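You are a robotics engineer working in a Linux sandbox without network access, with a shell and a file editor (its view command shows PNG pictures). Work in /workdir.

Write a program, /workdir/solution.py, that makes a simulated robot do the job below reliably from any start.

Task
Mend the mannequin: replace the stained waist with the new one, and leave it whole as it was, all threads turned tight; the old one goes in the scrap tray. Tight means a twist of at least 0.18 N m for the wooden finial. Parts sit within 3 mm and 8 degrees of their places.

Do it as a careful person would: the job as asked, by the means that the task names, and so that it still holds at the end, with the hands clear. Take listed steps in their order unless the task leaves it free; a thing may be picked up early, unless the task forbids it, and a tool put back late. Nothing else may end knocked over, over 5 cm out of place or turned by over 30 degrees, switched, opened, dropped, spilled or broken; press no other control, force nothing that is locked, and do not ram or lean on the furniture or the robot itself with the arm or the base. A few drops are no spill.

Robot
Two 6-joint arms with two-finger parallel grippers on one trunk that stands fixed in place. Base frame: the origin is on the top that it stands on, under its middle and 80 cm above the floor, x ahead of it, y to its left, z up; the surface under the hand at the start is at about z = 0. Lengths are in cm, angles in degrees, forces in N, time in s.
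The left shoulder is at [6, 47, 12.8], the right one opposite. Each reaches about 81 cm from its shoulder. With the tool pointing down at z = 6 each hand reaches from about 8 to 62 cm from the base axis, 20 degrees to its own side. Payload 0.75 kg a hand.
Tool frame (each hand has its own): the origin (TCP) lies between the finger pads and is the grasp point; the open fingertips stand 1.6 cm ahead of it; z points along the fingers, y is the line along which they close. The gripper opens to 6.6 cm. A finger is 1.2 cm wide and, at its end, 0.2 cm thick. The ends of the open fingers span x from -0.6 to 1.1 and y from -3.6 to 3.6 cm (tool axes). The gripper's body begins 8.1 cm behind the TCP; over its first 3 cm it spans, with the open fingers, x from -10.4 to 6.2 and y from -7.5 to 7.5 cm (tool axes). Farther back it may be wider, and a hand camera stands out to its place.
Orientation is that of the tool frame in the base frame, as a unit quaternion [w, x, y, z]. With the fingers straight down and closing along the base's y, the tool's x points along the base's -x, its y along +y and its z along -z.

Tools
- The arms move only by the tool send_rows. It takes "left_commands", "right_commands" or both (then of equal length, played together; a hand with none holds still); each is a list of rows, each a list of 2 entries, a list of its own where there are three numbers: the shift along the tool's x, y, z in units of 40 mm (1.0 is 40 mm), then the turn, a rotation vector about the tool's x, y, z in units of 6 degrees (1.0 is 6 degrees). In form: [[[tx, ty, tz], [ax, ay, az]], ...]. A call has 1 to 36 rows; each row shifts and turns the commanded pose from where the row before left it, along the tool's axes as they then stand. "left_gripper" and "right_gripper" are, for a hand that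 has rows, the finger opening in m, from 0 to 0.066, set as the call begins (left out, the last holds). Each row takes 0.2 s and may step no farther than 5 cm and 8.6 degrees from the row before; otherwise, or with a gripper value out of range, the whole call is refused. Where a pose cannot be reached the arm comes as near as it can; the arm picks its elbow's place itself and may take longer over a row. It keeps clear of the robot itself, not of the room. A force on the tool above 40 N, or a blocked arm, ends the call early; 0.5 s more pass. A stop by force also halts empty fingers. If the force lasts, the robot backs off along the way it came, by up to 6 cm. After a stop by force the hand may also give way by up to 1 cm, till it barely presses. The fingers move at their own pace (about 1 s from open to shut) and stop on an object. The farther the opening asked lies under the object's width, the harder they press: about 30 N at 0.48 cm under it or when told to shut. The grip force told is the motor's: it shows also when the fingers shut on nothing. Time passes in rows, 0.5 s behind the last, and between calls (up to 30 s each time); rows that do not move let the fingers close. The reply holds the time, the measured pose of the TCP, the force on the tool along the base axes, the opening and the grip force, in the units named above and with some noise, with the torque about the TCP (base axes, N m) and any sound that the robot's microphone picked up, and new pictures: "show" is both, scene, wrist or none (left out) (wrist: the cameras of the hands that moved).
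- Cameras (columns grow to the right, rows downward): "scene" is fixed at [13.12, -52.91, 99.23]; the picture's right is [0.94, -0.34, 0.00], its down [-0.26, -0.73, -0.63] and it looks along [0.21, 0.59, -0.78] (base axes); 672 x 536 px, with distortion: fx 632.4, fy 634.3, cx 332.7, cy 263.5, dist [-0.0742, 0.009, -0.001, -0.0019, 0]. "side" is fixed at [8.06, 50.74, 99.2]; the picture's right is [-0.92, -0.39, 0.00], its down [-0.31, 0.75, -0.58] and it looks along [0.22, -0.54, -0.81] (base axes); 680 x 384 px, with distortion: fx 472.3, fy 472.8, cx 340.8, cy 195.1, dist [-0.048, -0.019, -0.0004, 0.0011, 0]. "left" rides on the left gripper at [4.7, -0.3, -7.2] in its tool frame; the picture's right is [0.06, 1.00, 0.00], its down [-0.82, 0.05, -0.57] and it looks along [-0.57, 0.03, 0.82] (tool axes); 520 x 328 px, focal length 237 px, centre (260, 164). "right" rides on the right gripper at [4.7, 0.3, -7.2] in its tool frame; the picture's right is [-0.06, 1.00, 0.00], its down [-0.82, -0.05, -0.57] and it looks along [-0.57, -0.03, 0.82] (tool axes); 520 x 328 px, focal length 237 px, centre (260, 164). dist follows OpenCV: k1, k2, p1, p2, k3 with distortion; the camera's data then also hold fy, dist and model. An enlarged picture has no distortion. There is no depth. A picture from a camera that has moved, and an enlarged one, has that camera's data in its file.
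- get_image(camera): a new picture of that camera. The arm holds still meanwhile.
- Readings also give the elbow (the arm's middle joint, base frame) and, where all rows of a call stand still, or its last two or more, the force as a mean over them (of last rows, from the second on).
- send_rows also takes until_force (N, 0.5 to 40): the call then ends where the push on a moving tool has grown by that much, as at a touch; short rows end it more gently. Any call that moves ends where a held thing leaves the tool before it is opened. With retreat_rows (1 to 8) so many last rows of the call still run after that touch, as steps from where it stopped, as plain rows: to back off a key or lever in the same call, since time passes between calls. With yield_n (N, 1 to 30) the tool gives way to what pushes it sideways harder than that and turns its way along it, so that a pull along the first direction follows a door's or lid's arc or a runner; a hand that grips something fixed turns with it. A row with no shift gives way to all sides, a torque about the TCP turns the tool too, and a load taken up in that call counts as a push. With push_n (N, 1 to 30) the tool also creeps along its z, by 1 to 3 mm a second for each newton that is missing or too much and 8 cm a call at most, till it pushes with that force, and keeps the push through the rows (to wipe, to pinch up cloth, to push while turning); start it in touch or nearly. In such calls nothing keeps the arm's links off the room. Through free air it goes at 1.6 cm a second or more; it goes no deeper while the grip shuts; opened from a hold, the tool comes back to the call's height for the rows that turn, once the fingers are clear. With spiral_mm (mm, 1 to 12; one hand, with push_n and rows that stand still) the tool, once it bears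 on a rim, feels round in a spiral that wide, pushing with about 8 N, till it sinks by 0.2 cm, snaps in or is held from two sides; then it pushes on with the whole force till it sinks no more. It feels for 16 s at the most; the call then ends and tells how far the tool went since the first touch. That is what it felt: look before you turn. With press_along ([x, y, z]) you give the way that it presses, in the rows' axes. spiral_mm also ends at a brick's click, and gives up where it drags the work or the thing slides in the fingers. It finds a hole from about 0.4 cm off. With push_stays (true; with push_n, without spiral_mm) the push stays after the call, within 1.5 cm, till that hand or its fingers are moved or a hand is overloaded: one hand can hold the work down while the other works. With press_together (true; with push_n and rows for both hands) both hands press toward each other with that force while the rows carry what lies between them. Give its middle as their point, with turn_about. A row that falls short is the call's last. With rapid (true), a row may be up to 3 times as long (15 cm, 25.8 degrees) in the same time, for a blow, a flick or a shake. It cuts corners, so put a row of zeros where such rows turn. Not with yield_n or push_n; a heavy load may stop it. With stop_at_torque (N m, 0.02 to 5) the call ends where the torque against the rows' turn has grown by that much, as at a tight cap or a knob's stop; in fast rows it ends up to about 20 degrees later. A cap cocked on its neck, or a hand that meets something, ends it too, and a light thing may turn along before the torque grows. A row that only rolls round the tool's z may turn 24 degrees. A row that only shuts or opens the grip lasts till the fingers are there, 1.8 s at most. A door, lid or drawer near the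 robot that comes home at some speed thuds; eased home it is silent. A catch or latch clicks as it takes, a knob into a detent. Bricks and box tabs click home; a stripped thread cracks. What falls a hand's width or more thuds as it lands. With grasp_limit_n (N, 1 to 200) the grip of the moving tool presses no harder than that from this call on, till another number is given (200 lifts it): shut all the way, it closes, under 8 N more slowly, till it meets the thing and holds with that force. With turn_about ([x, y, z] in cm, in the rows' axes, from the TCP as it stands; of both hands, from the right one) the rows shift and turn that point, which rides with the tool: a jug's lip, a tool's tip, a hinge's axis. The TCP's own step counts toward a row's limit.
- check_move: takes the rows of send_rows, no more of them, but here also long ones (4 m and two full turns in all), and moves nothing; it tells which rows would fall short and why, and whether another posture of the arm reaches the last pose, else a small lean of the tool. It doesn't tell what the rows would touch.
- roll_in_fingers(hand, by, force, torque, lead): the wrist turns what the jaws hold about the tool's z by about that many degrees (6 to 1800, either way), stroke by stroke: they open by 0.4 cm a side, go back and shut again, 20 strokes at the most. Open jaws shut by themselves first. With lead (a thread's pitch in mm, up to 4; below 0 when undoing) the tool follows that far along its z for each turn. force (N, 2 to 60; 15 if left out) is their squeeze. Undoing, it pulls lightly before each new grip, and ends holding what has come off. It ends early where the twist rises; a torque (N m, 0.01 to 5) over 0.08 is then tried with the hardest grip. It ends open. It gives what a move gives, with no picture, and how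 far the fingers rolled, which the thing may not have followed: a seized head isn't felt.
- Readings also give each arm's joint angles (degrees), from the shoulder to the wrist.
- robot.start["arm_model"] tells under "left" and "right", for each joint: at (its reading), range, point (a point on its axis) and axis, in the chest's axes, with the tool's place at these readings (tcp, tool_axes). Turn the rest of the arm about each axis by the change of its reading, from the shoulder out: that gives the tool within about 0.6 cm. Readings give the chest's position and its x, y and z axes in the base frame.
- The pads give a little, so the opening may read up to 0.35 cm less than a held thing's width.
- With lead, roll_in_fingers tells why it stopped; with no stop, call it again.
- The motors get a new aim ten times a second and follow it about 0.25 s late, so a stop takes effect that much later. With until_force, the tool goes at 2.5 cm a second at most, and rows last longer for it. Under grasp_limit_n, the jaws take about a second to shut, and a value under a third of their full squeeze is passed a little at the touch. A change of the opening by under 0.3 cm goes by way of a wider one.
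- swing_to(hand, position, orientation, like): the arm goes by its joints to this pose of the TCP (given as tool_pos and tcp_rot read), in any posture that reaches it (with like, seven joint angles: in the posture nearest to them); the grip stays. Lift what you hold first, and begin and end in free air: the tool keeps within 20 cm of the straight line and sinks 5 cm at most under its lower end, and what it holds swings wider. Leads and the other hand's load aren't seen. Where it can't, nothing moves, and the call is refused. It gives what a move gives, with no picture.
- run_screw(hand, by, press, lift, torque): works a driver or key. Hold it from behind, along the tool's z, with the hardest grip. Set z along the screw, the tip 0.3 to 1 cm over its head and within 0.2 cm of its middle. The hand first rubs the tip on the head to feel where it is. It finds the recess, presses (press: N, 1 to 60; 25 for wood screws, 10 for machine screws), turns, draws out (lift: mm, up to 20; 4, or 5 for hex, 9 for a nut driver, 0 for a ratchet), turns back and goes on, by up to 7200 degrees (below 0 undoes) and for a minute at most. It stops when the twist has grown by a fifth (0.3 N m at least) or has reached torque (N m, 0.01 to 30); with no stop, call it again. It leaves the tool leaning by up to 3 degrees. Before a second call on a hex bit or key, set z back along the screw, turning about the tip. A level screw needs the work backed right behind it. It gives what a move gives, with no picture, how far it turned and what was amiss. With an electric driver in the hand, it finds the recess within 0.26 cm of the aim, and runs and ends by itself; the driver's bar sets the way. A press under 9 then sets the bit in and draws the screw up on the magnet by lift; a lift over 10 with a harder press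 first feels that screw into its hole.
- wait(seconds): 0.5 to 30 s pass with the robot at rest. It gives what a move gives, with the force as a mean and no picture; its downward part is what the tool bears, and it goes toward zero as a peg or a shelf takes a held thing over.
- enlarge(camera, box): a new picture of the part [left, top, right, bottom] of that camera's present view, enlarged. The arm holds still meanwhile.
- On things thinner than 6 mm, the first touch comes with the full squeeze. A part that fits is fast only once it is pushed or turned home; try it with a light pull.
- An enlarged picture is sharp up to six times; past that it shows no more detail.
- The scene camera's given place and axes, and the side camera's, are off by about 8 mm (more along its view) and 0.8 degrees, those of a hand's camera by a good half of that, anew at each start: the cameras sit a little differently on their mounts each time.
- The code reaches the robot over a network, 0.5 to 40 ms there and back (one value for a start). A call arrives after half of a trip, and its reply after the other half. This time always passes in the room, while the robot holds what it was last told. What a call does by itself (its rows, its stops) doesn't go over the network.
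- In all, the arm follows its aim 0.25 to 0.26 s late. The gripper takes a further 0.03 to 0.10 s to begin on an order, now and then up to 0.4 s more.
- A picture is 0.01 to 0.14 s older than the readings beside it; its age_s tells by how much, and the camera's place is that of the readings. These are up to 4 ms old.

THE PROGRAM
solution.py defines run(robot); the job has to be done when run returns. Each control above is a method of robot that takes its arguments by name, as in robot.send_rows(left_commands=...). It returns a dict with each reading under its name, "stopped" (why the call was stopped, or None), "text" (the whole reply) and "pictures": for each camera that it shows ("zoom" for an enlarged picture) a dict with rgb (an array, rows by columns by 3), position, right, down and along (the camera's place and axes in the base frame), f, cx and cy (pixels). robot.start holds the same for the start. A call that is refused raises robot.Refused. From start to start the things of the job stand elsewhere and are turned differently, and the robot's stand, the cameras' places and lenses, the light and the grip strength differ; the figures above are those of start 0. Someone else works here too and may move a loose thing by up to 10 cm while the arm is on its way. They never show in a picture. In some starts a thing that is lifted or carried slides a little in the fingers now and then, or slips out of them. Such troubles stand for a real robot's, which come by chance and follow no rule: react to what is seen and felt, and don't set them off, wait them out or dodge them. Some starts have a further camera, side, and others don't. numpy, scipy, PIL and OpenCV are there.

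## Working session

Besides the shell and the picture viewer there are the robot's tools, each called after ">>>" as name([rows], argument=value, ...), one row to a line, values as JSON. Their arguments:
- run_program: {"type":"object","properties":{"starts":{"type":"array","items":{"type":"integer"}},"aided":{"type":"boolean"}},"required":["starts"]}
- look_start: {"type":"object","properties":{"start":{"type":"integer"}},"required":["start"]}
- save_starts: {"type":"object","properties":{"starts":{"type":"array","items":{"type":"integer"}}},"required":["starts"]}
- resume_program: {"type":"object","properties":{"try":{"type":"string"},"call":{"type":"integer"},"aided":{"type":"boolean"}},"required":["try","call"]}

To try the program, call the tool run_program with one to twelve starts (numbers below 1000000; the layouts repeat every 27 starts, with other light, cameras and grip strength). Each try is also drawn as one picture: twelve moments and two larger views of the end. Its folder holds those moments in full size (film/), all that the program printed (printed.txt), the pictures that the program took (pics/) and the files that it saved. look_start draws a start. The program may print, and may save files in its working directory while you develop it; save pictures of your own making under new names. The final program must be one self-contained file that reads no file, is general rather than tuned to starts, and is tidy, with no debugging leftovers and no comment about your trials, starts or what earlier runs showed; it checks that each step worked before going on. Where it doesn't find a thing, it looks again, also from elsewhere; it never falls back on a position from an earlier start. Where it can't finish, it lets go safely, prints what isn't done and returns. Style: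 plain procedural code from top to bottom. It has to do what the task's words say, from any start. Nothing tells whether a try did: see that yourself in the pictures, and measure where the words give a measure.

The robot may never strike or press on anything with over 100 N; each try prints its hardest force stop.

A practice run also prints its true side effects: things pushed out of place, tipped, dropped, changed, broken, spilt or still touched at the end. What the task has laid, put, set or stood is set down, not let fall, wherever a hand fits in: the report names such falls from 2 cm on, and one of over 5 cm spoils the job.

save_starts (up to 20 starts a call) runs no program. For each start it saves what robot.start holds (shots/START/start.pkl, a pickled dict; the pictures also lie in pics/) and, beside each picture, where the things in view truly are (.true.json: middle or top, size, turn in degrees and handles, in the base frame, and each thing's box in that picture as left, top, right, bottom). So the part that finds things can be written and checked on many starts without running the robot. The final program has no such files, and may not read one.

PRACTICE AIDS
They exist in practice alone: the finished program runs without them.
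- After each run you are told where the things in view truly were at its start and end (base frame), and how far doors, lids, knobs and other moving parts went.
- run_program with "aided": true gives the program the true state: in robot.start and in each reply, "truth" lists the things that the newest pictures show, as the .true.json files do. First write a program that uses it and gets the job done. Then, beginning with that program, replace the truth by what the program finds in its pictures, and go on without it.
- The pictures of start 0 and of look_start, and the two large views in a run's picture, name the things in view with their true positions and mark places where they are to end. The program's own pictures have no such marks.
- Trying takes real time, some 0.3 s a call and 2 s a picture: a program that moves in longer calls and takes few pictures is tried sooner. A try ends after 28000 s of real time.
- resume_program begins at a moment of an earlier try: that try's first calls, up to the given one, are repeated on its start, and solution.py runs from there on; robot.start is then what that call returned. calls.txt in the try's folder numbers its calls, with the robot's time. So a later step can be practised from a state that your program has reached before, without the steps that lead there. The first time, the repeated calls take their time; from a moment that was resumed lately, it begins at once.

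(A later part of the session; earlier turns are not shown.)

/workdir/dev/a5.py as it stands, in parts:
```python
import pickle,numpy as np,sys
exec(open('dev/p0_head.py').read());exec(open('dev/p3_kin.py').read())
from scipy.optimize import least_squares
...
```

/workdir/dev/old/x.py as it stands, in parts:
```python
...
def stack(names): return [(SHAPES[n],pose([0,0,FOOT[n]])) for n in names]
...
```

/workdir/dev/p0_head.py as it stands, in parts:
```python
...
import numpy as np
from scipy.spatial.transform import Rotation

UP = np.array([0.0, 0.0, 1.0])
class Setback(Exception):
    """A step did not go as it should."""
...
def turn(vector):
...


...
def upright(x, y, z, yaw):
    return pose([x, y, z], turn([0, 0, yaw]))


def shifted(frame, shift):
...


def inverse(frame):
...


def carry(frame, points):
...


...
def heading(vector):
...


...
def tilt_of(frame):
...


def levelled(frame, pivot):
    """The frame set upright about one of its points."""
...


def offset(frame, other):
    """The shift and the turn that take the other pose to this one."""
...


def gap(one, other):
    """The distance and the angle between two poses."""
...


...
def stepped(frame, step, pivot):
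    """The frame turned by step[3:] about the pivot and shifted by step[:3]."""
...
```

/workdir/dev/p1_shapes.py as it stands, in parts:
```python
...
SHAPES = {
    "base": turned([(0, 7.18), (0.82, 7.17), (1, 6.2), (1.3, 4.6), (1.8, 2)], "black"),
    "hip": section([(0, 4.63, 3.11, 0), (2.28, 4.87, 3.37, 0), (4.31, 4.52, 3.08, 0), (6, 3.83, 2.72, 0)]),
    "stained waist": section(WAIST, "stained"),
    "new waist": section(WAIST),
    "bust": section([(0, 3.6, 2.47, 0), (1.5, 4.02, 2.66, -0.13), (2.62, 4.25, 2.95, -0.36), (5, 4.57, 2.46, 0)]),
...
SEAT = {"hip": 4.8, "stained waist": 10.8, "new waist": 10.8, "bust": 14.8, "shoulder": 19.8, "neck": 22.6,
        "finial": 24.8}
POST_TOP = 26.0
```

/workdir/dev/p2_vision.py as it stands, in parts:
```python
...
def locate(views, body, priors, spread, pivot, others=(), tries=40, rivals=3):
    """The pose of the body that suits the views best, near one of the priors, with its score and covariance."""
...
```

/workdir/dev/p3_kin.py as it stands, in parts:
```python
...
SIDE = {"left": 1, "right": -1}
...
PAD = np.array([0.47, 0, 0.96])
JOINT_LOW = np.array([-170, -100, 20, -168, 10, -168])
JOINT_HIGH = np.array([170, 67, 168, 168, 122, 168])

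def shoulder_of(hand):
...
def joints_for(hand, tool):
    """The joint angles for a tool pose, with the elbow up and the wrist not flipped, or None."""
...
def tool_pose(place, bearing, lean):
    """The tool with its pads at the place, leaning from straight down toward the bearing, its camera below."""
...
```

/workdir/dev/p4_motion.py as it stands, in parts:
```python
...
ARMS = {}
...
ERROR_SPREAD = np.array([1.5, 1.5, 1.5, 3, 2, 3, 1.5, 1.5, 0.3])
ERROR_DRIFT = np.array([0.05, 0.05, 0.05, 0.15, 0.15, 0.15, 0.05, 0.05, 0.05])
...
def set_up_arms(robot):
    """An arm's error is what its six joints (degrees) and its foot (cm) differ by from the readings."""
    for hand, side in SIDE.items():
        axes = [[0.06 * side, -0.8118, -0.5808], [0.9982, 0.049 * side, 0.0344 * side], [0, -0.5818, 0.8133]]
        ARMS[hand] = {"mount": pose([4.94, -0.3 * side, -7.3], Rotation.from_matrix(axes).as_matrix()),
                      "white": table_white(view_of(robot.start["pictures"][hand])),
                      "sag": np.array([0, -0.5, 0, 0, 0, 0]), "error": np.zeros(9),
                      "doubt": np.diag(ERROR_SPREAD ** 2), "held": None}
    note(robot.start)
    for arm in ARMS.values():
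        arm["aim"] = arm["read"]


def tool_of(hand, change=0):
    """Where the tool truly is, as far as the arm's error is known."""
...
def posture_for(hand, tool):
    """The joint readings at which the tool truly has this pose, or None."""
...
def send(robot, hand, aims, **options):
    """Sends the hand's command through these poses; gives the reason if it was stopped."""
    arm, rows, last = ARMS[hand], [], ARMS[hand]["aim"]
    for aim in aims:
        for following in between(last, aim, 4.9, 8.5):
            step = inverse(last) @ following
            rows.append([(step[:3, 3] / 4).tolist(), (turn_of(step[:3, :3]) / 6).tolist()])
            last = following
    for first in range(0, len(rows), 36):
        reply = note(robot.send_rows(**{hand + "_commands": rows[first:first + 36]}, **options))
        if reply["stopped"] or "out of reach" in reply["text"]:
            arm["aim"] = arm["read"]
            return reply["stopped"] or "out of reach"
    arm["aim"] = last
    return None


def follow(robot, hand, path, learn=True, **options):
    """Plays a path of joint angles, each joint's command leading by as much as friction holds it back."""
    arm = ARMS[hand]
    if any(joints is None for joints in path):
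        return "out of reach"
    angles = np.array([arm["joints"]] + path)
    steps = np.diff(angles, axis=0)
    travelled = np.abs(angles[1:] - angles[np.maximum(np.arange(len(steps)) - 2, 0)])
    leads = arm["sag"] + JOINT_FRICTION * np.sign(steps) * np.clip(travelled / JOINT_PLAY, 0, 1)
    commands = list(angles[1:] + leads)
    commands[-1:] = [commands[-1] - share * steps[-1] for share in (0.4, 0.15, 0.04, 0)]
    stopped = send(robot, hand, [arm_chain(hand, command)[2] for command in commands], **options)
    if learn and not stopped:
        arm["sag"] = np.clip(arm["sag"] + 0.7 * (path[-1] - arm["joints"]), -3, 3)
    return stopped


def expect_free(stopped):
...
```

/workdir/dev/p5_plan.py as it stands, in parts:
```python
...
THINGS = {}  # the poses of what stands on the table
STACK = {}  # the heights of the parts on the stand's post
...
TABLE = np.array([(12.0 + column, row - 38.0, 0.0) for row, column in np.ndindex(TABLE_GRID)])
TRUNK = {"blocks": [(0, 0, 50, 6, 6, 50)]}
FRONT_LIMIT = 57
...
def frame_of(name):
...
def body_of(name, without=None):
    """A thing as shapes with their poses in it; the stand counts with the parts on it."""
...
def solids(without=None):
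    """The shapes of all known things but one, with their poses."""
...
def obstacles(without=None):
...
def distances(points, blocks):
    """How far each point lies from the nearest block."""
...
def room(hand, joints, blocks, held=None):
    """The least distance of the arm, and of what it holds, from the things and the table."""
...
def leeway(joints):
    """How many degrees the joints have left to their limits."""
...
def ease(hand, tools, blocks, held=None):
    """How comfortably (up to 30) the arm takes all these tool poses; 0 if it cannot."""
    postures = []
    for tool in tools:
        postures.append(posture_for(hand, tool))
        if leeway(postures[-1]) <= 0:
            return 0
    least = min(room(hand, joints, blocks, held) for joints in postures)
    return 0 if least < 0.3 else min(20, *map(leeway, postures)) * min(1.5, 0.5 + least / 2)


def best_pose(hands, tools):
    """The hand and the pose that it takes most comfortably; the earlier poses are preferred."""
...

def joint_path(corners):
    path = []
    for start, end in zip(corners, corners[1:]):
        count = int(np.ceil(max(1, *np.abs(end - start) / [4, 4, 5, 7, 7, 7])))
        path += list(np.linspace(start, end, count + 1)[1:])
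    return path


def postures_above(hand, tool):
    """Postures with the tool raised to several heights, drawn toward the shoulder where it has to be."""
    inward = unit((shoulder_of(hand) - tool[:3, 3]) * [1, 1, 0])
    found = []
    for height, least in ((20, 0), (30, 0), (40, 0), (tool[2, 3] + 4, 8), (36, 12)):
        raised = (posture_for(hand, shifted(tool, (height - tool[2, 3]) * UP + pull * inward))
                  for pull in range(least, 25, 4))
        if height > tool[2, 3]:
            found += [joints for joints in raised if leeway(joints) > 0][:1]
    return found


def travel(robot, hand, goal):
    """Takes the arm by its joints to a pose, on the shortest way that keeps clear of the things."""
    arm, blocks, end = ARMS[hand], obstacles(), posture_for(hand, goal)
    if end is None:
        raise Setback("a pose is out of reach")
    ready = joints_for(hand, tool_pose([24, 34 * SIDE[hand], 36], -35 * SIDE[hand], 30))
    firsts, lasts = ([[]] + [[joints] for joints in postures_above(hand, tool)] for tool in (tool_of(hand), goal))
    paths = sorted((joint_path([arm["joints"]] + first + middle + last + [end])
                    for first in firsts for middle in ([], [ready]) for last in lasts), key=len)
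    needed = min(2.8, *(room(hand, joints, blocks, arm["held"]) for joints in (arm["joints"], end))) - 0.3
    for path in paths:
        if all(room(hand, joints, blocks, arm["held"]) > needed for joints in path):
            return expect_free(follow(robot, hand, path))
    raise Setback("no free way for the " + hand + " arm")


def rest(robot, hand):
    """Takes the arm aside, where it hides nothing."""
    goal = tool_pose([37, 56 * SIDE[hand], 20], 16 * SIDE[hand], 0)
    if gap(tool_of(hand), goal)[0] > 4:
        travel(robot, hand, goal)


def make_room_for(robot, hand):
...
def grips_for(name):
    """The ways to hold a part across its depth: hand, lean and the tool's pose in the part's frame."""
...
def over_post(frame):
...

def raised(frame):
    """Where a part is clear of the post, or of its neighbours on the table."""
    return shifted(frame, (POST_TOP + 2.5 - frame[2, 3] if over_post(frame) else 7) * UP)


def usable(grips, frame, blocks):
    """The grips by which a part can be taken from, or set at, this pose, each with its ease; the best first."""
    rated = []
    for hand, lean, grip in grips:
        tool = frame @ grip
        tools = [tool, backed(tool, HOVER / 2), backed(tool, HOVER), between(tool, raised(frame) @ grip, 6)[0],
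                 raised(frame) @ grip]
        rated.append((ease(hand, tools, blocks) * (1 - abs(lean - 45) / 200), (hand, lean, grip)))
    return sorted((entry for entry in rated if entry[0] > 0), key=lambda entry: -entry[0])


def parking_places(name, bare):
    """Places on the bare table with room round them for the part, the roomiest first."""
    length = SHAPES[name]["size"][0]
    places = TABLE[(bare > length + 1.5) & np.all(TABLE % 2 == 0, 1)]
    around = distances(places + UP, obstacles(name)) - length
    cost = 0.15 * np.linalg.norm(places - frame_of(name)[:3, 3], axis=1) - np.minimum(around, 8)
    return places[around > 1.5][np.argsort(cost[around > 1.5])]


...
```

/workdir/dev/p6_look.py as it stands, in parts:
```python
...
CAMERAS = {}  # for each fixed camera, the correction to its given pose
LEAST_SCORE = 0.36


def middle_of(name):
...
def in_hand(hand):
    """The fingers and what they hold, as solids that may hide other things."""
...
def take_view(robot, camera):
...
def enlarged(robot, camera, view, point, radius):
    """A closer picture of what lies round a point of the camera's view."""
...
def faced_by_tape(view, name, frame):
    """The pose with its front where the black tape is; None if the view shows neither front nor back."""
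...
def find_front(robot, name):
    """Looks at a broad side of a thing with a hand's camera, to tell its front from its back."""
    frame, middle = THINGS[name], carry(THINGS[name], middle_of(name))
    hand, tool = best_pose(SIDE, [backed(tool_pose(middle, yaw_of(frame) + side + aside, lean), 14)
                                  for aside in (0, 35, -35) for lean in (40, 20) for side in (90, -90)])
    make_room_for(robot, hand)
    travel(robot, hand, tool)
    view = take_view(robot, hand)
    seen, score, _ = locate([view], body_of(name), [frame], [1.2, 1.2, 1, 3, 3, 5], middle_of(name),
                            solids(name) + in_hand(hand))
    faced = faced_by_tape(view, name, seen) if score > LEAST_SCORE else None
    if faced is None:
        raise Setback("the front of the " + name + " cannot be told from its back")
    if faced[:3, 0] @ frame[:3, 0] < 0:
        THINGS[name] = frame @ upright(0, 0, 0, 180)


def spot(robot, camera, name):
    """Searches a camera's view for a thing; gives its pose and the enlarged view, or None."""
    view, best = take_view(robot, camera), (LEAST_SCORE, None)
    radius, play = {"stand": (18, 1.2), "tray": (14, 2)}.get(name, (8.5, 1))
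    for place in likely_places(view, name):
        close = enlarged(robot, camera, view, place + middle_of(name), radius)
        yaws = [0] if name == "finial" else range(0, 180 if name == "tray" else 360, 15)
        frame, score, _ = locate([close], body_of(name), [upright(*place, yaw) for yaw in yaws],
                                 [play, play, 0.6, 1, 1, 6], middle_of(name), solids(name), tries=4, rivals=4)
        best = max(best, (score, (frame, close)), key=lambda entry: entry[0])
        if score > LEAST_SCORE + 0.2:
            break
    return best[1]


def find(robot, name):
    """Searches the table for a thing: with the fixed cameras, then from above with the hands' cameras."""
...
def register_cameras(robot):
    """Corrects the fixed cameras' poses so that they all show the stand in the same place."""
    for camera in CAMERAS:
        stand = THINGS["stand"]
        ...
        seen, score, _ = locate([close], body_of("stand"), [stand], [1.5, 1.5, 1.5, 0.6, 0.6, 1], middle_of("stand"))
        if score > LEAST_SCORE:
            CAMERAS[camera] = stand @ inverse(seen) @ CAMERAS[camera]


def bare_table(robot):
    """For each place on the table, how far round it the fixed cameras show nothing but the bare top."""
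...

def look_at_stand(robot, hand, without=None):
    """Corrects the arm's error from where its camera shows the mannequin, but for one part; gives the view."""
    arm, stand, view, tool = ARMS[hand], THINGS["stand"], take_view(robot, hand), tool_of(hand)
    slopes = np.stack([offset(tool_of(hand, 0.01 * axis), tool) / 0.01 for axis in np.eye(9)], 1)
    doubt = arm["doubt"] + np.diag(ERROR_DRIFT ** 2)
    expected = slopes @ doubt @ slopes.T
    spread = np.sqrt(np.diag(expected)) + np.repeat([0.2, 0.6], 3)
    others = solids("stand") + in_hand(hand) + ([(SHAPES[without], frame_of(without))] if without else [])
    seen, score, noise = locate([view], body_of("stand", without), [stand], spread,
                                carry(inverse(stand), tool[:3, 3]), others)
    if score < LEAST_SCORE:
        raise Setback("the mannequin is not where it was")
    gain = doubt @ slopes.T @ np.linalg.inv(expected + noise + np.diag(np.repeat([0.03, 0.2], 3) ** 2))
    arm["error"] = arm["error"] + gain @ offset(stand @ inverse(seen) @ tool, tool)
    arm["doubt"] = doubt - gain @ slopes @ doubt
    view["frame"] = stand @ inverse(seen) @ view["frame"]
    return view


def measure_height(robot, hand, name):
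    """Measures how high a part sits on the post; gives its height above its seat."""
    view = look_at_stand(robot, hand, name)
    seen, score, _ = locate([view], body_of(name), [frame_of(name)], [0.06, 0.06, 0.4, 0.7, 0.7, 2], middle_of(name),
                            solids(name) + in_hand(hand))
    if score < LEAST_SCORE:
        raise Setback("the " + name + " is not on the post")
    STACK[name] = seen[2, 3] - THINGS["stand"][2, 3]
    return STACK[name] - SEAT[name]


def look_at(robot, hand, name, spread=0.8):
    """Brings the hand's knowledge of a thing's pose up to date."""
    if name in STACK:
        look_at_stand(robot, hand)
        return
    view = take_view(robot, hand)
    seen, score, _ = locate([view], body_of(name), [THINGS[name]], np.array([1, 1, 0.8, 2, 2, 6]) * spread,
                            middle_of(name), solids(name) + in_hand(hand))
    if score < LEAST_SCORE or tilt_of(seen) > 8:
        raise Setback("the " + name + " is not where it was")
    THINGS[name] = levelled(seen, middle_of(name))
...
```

```bash
cd /workdir; mkdir -p dev/old/v1; cp dev/p*.py dev/old/v1/; python3 - <<'E'
import re
def sub(f,a,b):
    s=open(f).read(); assert s.count(a)==1,(f,a,s.count(a)); open(f,'w').write(s.replace(a,b))
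def between(f,a,b,new):
    s=open(f).read(); i=s.index(a); j=s.index(b,i) if b else len(s); open(f,'w').write(s[:i]+new+s[j:])
sub('dev/p0_head.py','from scipy.spatial','from scipy.sparse.csgraph import dijkstra\nfrom scipy.spatial')
sub('dev/p3_kin.py','JOINT_HIGH = np.array([170, 67, 168,','JOINT_HIGH = np.array([170, 67, 155,')
f='dev/p4_motion.py'
sub(f,'"held": None}','"held": None, "barred": []}')
sub(f,'''    if learn and not stopped:
''','''    if stopped == "out of reach":
        arm["barred"].append(path[-1])
    if learn and not stopped:
''')
sub(f,'''        if reply["stopped"] or "out of reach" in reply["text"]:
            arm["aim"] = arm["read"]
            return reply["stopped"] or "out of reach"
''','''        if reply["stopped"] or "out of reach" in reply["text"]:
            arm["aim"] = arm["read"]
            return "out of reach" if "out of reach" in reply["text"] else reply["stopped"]
''')
f='dev/p5_plan.py'
sub(f,'TRUNK = {"blocks": [(0, 0, 50, 6, 6, 50)]}','TRUNK = {"blocks": [(0, 0, 50, 6, 6, 50), (6, 47, 8, 11, 11, 8), (6, -47, 8, 11, 11, 8)]}')
sub(f,'''        if leeway(postures[-1]) <= 0:
''','''        if leeway(postures[-1]) <= 0 or any(np.abs(postures[-1] - other).max() < 10 for other in ARMS[hand]["barred"]):
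''')
between(f,'def joint_path','def postures_above','''def strides(start, end):
    """How many rows it takes from one posture to another."""
    return np.max(np.abs(end - start) / [4, 4, 5, 7, 7, 7], -1)


def joint_path(start, end):
    return list(np.linspace(start, end, int(strides(start, end)) + 2)[1:])


''')
between(f,'def travel','def rest','''def is_clear(hand, start, end, blocks):
    """Whether the arm keeps its distance on the way between two postures; near a tight end less will do."""
    held, path = ARMS[hand]["held"], joint_path(start, end)
    first, last = (room(hand, joints, blocks, held) - 0.4 for joints in (start, end))
    return all(room(hand, joints, blocks, held) > min(2.5, first + 0.2 * done, last + 0.2 * (len(path) - done))
               for done, joints in enumerate(path, 1))


def travel(robot, hand, goal):
    """Takes the arm by its joints to a pose, on the shortest way that keeps clear of the things."""
    arm, side, blocks, end = ARMS[hand], SIDE[hand], obstacles(), posture_for(hand, goal)
    if end is None:
        raise Setback("a pose is out of reach")
    stops = postures_above(hand, tool_of(hand)) + postures_above(hand, goal)
    stops += [joints_for(hand, tool_pose([x, y * side, z], bearing * side, 30))
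              for x in (16, 26, 38) for y in (14, 30) for z in (24, 38) for bearing in (-35, -90)]
    stops = [joints for joints in stops if leeway(joints) > 0 and room(hand, joints, blocks, arm["held"]) > 2]
    stops = np.array([arm["joints"], end] + stops)
    lengths = strides(stops[:, None], stops[None]) + 2
    while True:
        following = dijkstra(lengths, indices=1, return_predecessors=True)[1]
        if following[0] < 0:
            arm["barred"].append(end)
            raise Setback("there is no free way for the " + hand + " arm")
        legs = [(0, following[0])]
        while legs[-1][1] != 1:
            legs.append((legs[-1][1], following[legs[-1][1]]))
        blocked = [(i, j) for i, j in legs if not is_clear(hand, stops[i], stops[j], blocks)]
        if not blocked:
            return expect_free(follow(robot, hand, [joints for i, j in legs for joints in joint_path(stops[i], stops[j])]))
        for i, j in blocked:
            lengths[i, j] = lengths[j, i] = np.inf


''')
between(f,'def raised','def usable','''def raised(frame):
    """Where a part is clear of the post, or of its neighbours on the table."""
    return shifted(frame, ((POST_TOP + 2.5 if over_post(frame) else 7.5) - frame[2, 3]) * UP)


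''')
between(f,'def parking_places',None,'''def parking_places(name, near, bare):
    """Places on the bare table with room round them for the part and the fingers, the best first."""
    length = SHAPES[name]["size"][0]
    chosen = (bare > length + 1.5) & np.all(TABLE % 2 == 0, 1)
    places = TABLE[chosen]
    around = distances(places + UP, obstacles(name)) - length
    cost = 0.15 * np.linalg.norm(places - near, axis=1) - np.minimum(around, 8) - 2 * np.minimum(bare[chosen], 6.5)
    return places[around > 1.5][np.argsort(cost[around > 1.5])]


def plan_parking(name, takes, gives, near, bare):
    """A place on the table that a part can be set at by one of the takes, and taken from by one of the gives."""
    blocks, best = obstacles(name), (0, None, None)
    for place in parking_places(name, near, bare)[:100]:
        for yaw in range(0, 360, 30):
            frame = upright(*place, yaw)
            leg = usable(takes, frame, blocks)
            onward = usable(gives, frame, blocks) if leg and gives else leg
            if onward and min(leg[0][0], onward[0][0]) > best[0]:
                best = min(leg[0][0], onward[0][0]), leg[0][1], frame
        if best[0] > 16:
            break
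    return best


def plan_leg(name, goals, bare):
    """The grip and the end pose for a part: one of the goals, or else a place on the table on the way."""
    blocks, grips = obstacles(name), grips_for(name)
    takes = usable(grips, frame_of(name), blocks)
    direct = [(min(taking, giving), way, goal) for taking, way in takes for goal in goals
              for giving, _ in usable([way], goal, blocks)]
    best = max(direct, key=lambda choice: choice[0], default=(0,))
    gives = [entry for goal in goals for entry in usable(grips, goal, blocks)]
    for share in (0.6, 0.1):
        if takes and best[0] <= 6:
            firsts, seconds = ({id(way[2]): way for rating, way in rated if rating > share * max(r for r, _ in rated)}
                               for rated in (takes, gives))
            parking = plan_parking(name, list(firsts.values())[:3], seconds.values(), frame_of(name)[:3, 3], bare)
            best = max(best, parking, key=lambda choice: choice[0])
    if best[0] == 0:
        raise Setback("there is no way to move the " + name)
    return best[1:]
''')
f='dev/p6_look.py'
sub(f,'LEAST_SCORE = 0.36\n','POOR, FAIR, GOOD = 0.3, 0.42, 0.55  # shares of a thing\'s lines that a picture shows\nLOOSE = ["tray", "stained waist", "new waist", "bust", "shoulder", "neck", "finial"]\n')
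sub(f,'faced_by_tape(view, name, seen) if score > LEAST_SCORE','faced_by_tape(view, name, seen) if score > POOR')
sub(f,'best = take_view(robot, camera), (LEAST_SCORE, None)','best = take_view(robot, camera), (0.36, None)')
sub(f,'if score > LEAST_SCORE + 0.2:','if score > GOOD:')
sub(f,'''        if score > LEAST_SCORE:
            CAMERAS''','''        if score > POOR:
            CAMERAS''')
between(f,'def look_at_stand',None,'''def look_at_stand(robot, hand, without=None):
    """Corrects the arm's error from where its camera shows the mannequin, but for one part; gives the view."""
    arm, stand, view, tool = ARMS[hand], THINGS["stand"], take_view(robot, hand), tool_of(hand)
    slopes = np.stack([offset(tool_of(hand, 0.01 * axis), tool) / 0.01 for axis in np.eye(9)], 1)
    doubt = arm["doubt"] + np.diag(ERROR_DRIFT ** 2)
    expected = slopes @ doubt @ slopes.T
    spread = np.sqrt(np.diag(expected)) + np.repeat([0.2, 0.6], 3)
    body = body_of("stand", without)
    others = solids("stand") + in_hand(hand) + ([(SHAPES[without], frame_of(without))] if without else [])
    seen, score, noise = locate([view], body, [stand], spread, carry(inverse(stand), tool[:3, 3]), others)
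    if POOR < score < 0.5 and spread[:3].max() < 1:
        elsewhere, better, _ = locate([view], body, [stand], [2.5, 2.5, 0.3, 1, 1, 8], middle_of("stand"), others, 80)
        if better > score + 0.04 and gap(elsewhere, seen)[0] > 1:
            raise Setback("the mannequin has been moved")
    if score <= POOR:
        raise Setback("the mannequin is not where it was")
    gain = doubt @ slopes.T @ np.linalg.inv(expected + noise + np.diag(np.repeat([0.03, 0.2], 3) ** 2))
    arm["error"] = arm["error"] + gain @ offset(stand @ inverse(seen) @ tool, tool)
    arm["doubt"] = doubt - gain @ slopes @ doubt
    view["frame"] = stand @ inverse(seen) @ view["frame"]
    return view


def measure_height(robot, hand, name):
    """Measures how high a part sits on the post; gives its height above its seat."""
    view = look_at_stand(robot, hand, name)
    seen, score, _ = locate([view], body_of(name), [frame_of(name)], [0.06, 0.06, 0.4, 0.7, 0.7, 2], middle_of(name),
                            solids(name) + in_hand(hand))
    if score < FAIR:
        del STACK[name]
        raise Setback("the " + name + " is not where it was on the post")
    STACK[name] = seen[2, 3] - THINGS["stand"][2, 3]
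    return STACK[name] - SEAT[name]


def look_at(robot, hand, name, spread=0.8):
    """Brings the hand's knowledge of a thing's pose up to date."""
    if name in STACK:
        measure_height(robot, hand, name)
        return
    view = take_view(robot, hand)
    seen, score, _ = locate([view], body_of(name), [THINGS[name]], np.array([1, 1, 0.8, 2, 2, 6]) * spread,
                            middle_of(name), solids(name) + in_hand(hand))
    if score < FAIR or tilt_of(seen) > 8:
        del THINGS[name]
        raise Setback("the " + name + " is not where it was")
    THINGS[name] = levelled(seen, middle_of(name))


def look_in_hand(robot, hand):
    """Measures how the held part sits between the fingers, where it may have slid or swung."""
    arm = ARMS[hand]
    name, place = arm["held"]
    view, pivot = {**take_view(robot, hand), "frame": arm["mount"]}, carry(inverse(place), PAD)
    others = [({"opening": arm["opening"]}, np.eye(4))]
    best = locate([view], body_of(name), [place], [0.3, 0.1, 0.3, 1.5, 4, 1.5], pivot, others)
    if best[1] < GOOD:
        swung = [stepped(place, np.array([0, 0, 0, 0, angle, 0]), PAD) for angle in range(-45, 46, 15)]
        wide = locate([view], body_of(name), swung, [0.8, 0.15, 0.8, 2, 6, 2], pivot, others, tries=12, rivals=5)
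        best = max(best, wide, key=lambda fit: fit[1])
    if best[1] < FAIR or arm["opening"] < 1:
        raise Setback("the " + name + " is not in the hand")
    arm["held"] = name, best[0]


def acquaint(robot, hand):
    """Lets the arm learn its error by looking at the mannequin from two sides, first from afar."""
    arm, place = ARMS[hand], THINGS["stand"][:3, 3]
    arm["doubt"], looks = np.diag(ERROR_SPREAD ** 2), 0
    make_room_for(robot, hand)
    for side, asides in ((1, (35, 50, 20)), (-1, (35, 50, 20)), (1, (0, 15, -15)), (-1, (65, 50, 80))):
        bearings = heading(place - shoulder_of(hand)) + side * np.array(asides)
        distance, height, leans = (10, 22, (32, 45, 20)) if looks else (15, 27, (20, 10, 32))
        tools = [tool_pose(place + turn([0, 0, bearing]) @ [-distance, 0, height], bearing, lean)
                 for lean in leans for bearing in bearings]
        try:
            travel(robot, hand, best_pose([hand], tools)[1])
            look_at_stand(robot, hand)
            looks += 1
        except Setback:
            continue
        if looks == 2:
            return
    raise Setback("the " + hand + " camera does not show the mannequin")


def find_stand(robot):
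    """Finds the stand, and brings the cameras and the arms into agreement about its place."""
    before = THINGS.get("stand")
    find(robot, "stand")
    if before is None:
        register_cameras(robot)
    elif np.all(gap(THINGS["stand"], before) < [1, 4]):
        THINGS["stand"] = before
    for hand in SIDE:
        acquaint(robot, hand)


def find_on_post(robot, name):
    """Looks whether a part is on the post, above the others."""
    top = max(height + SHAPES[part]["size"][2] for part, height in STACK.items())
    if name not in SEAT or abs(top - SEAT[name]) > 1:
        return False
    priors = [shifted(THINGS["stand"], height * UP) for height in np.arange(SEAT[name], POST_TOP, 0.8)]
    for camera in CAMERAS:
        close = enlarged(robot, camera, take_view(robot, camera), carry(THINGS["stand"], 20 * UP), 13)
        seen, score, _ = locate([close], body_of(name), priors, [0.2, 0.2, 0.3, 1, 1, 2], middle_of(name), solids(), 4)
        if score > FAIR and np.linalg.norm(seen[:2, 3] - THINGS["stand"][:2, 3]) < 0.8:
            STACK[name] = seen[2, 3] - THINGS["stand"][2, 3]
            return True
    return False


def take_stock(robot):
    """Searches for all that is missing from its place; gives the map of the bare table."""
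    bare = bare_table(robot)
    for name in LOOSE:
        if name in THINGS and bare[np.argmin(np.linalg.norm(TABLE - THINGS[name][:3, 3], axis=1))] > 1.1:
            del THINGS[name]
    for name in LOOSE:
        if name not in THINGS and name not in STACK and not find_on_post(robot, name):
            find(robot, name)
    return bare
''')
E
sed -n 1,12p dev/p6_look.py
```

```text
# ---------------------------------------------------------------- looking

CAMERAS = {}  # for each fixed camera, the correction to its given pose
POOR, FAIR, GOOD = 0.3, 0.42, 0.55  # shares of a thing's lines that a picture shows
LOOSE = ["tray", "stained waist", "new waist", "bust", "shoulder", "neck", "finial"]


def middle_of(name):
    return (14 if name == "stand" else SHAPES[name]["size"][2] / 2) * UP
```

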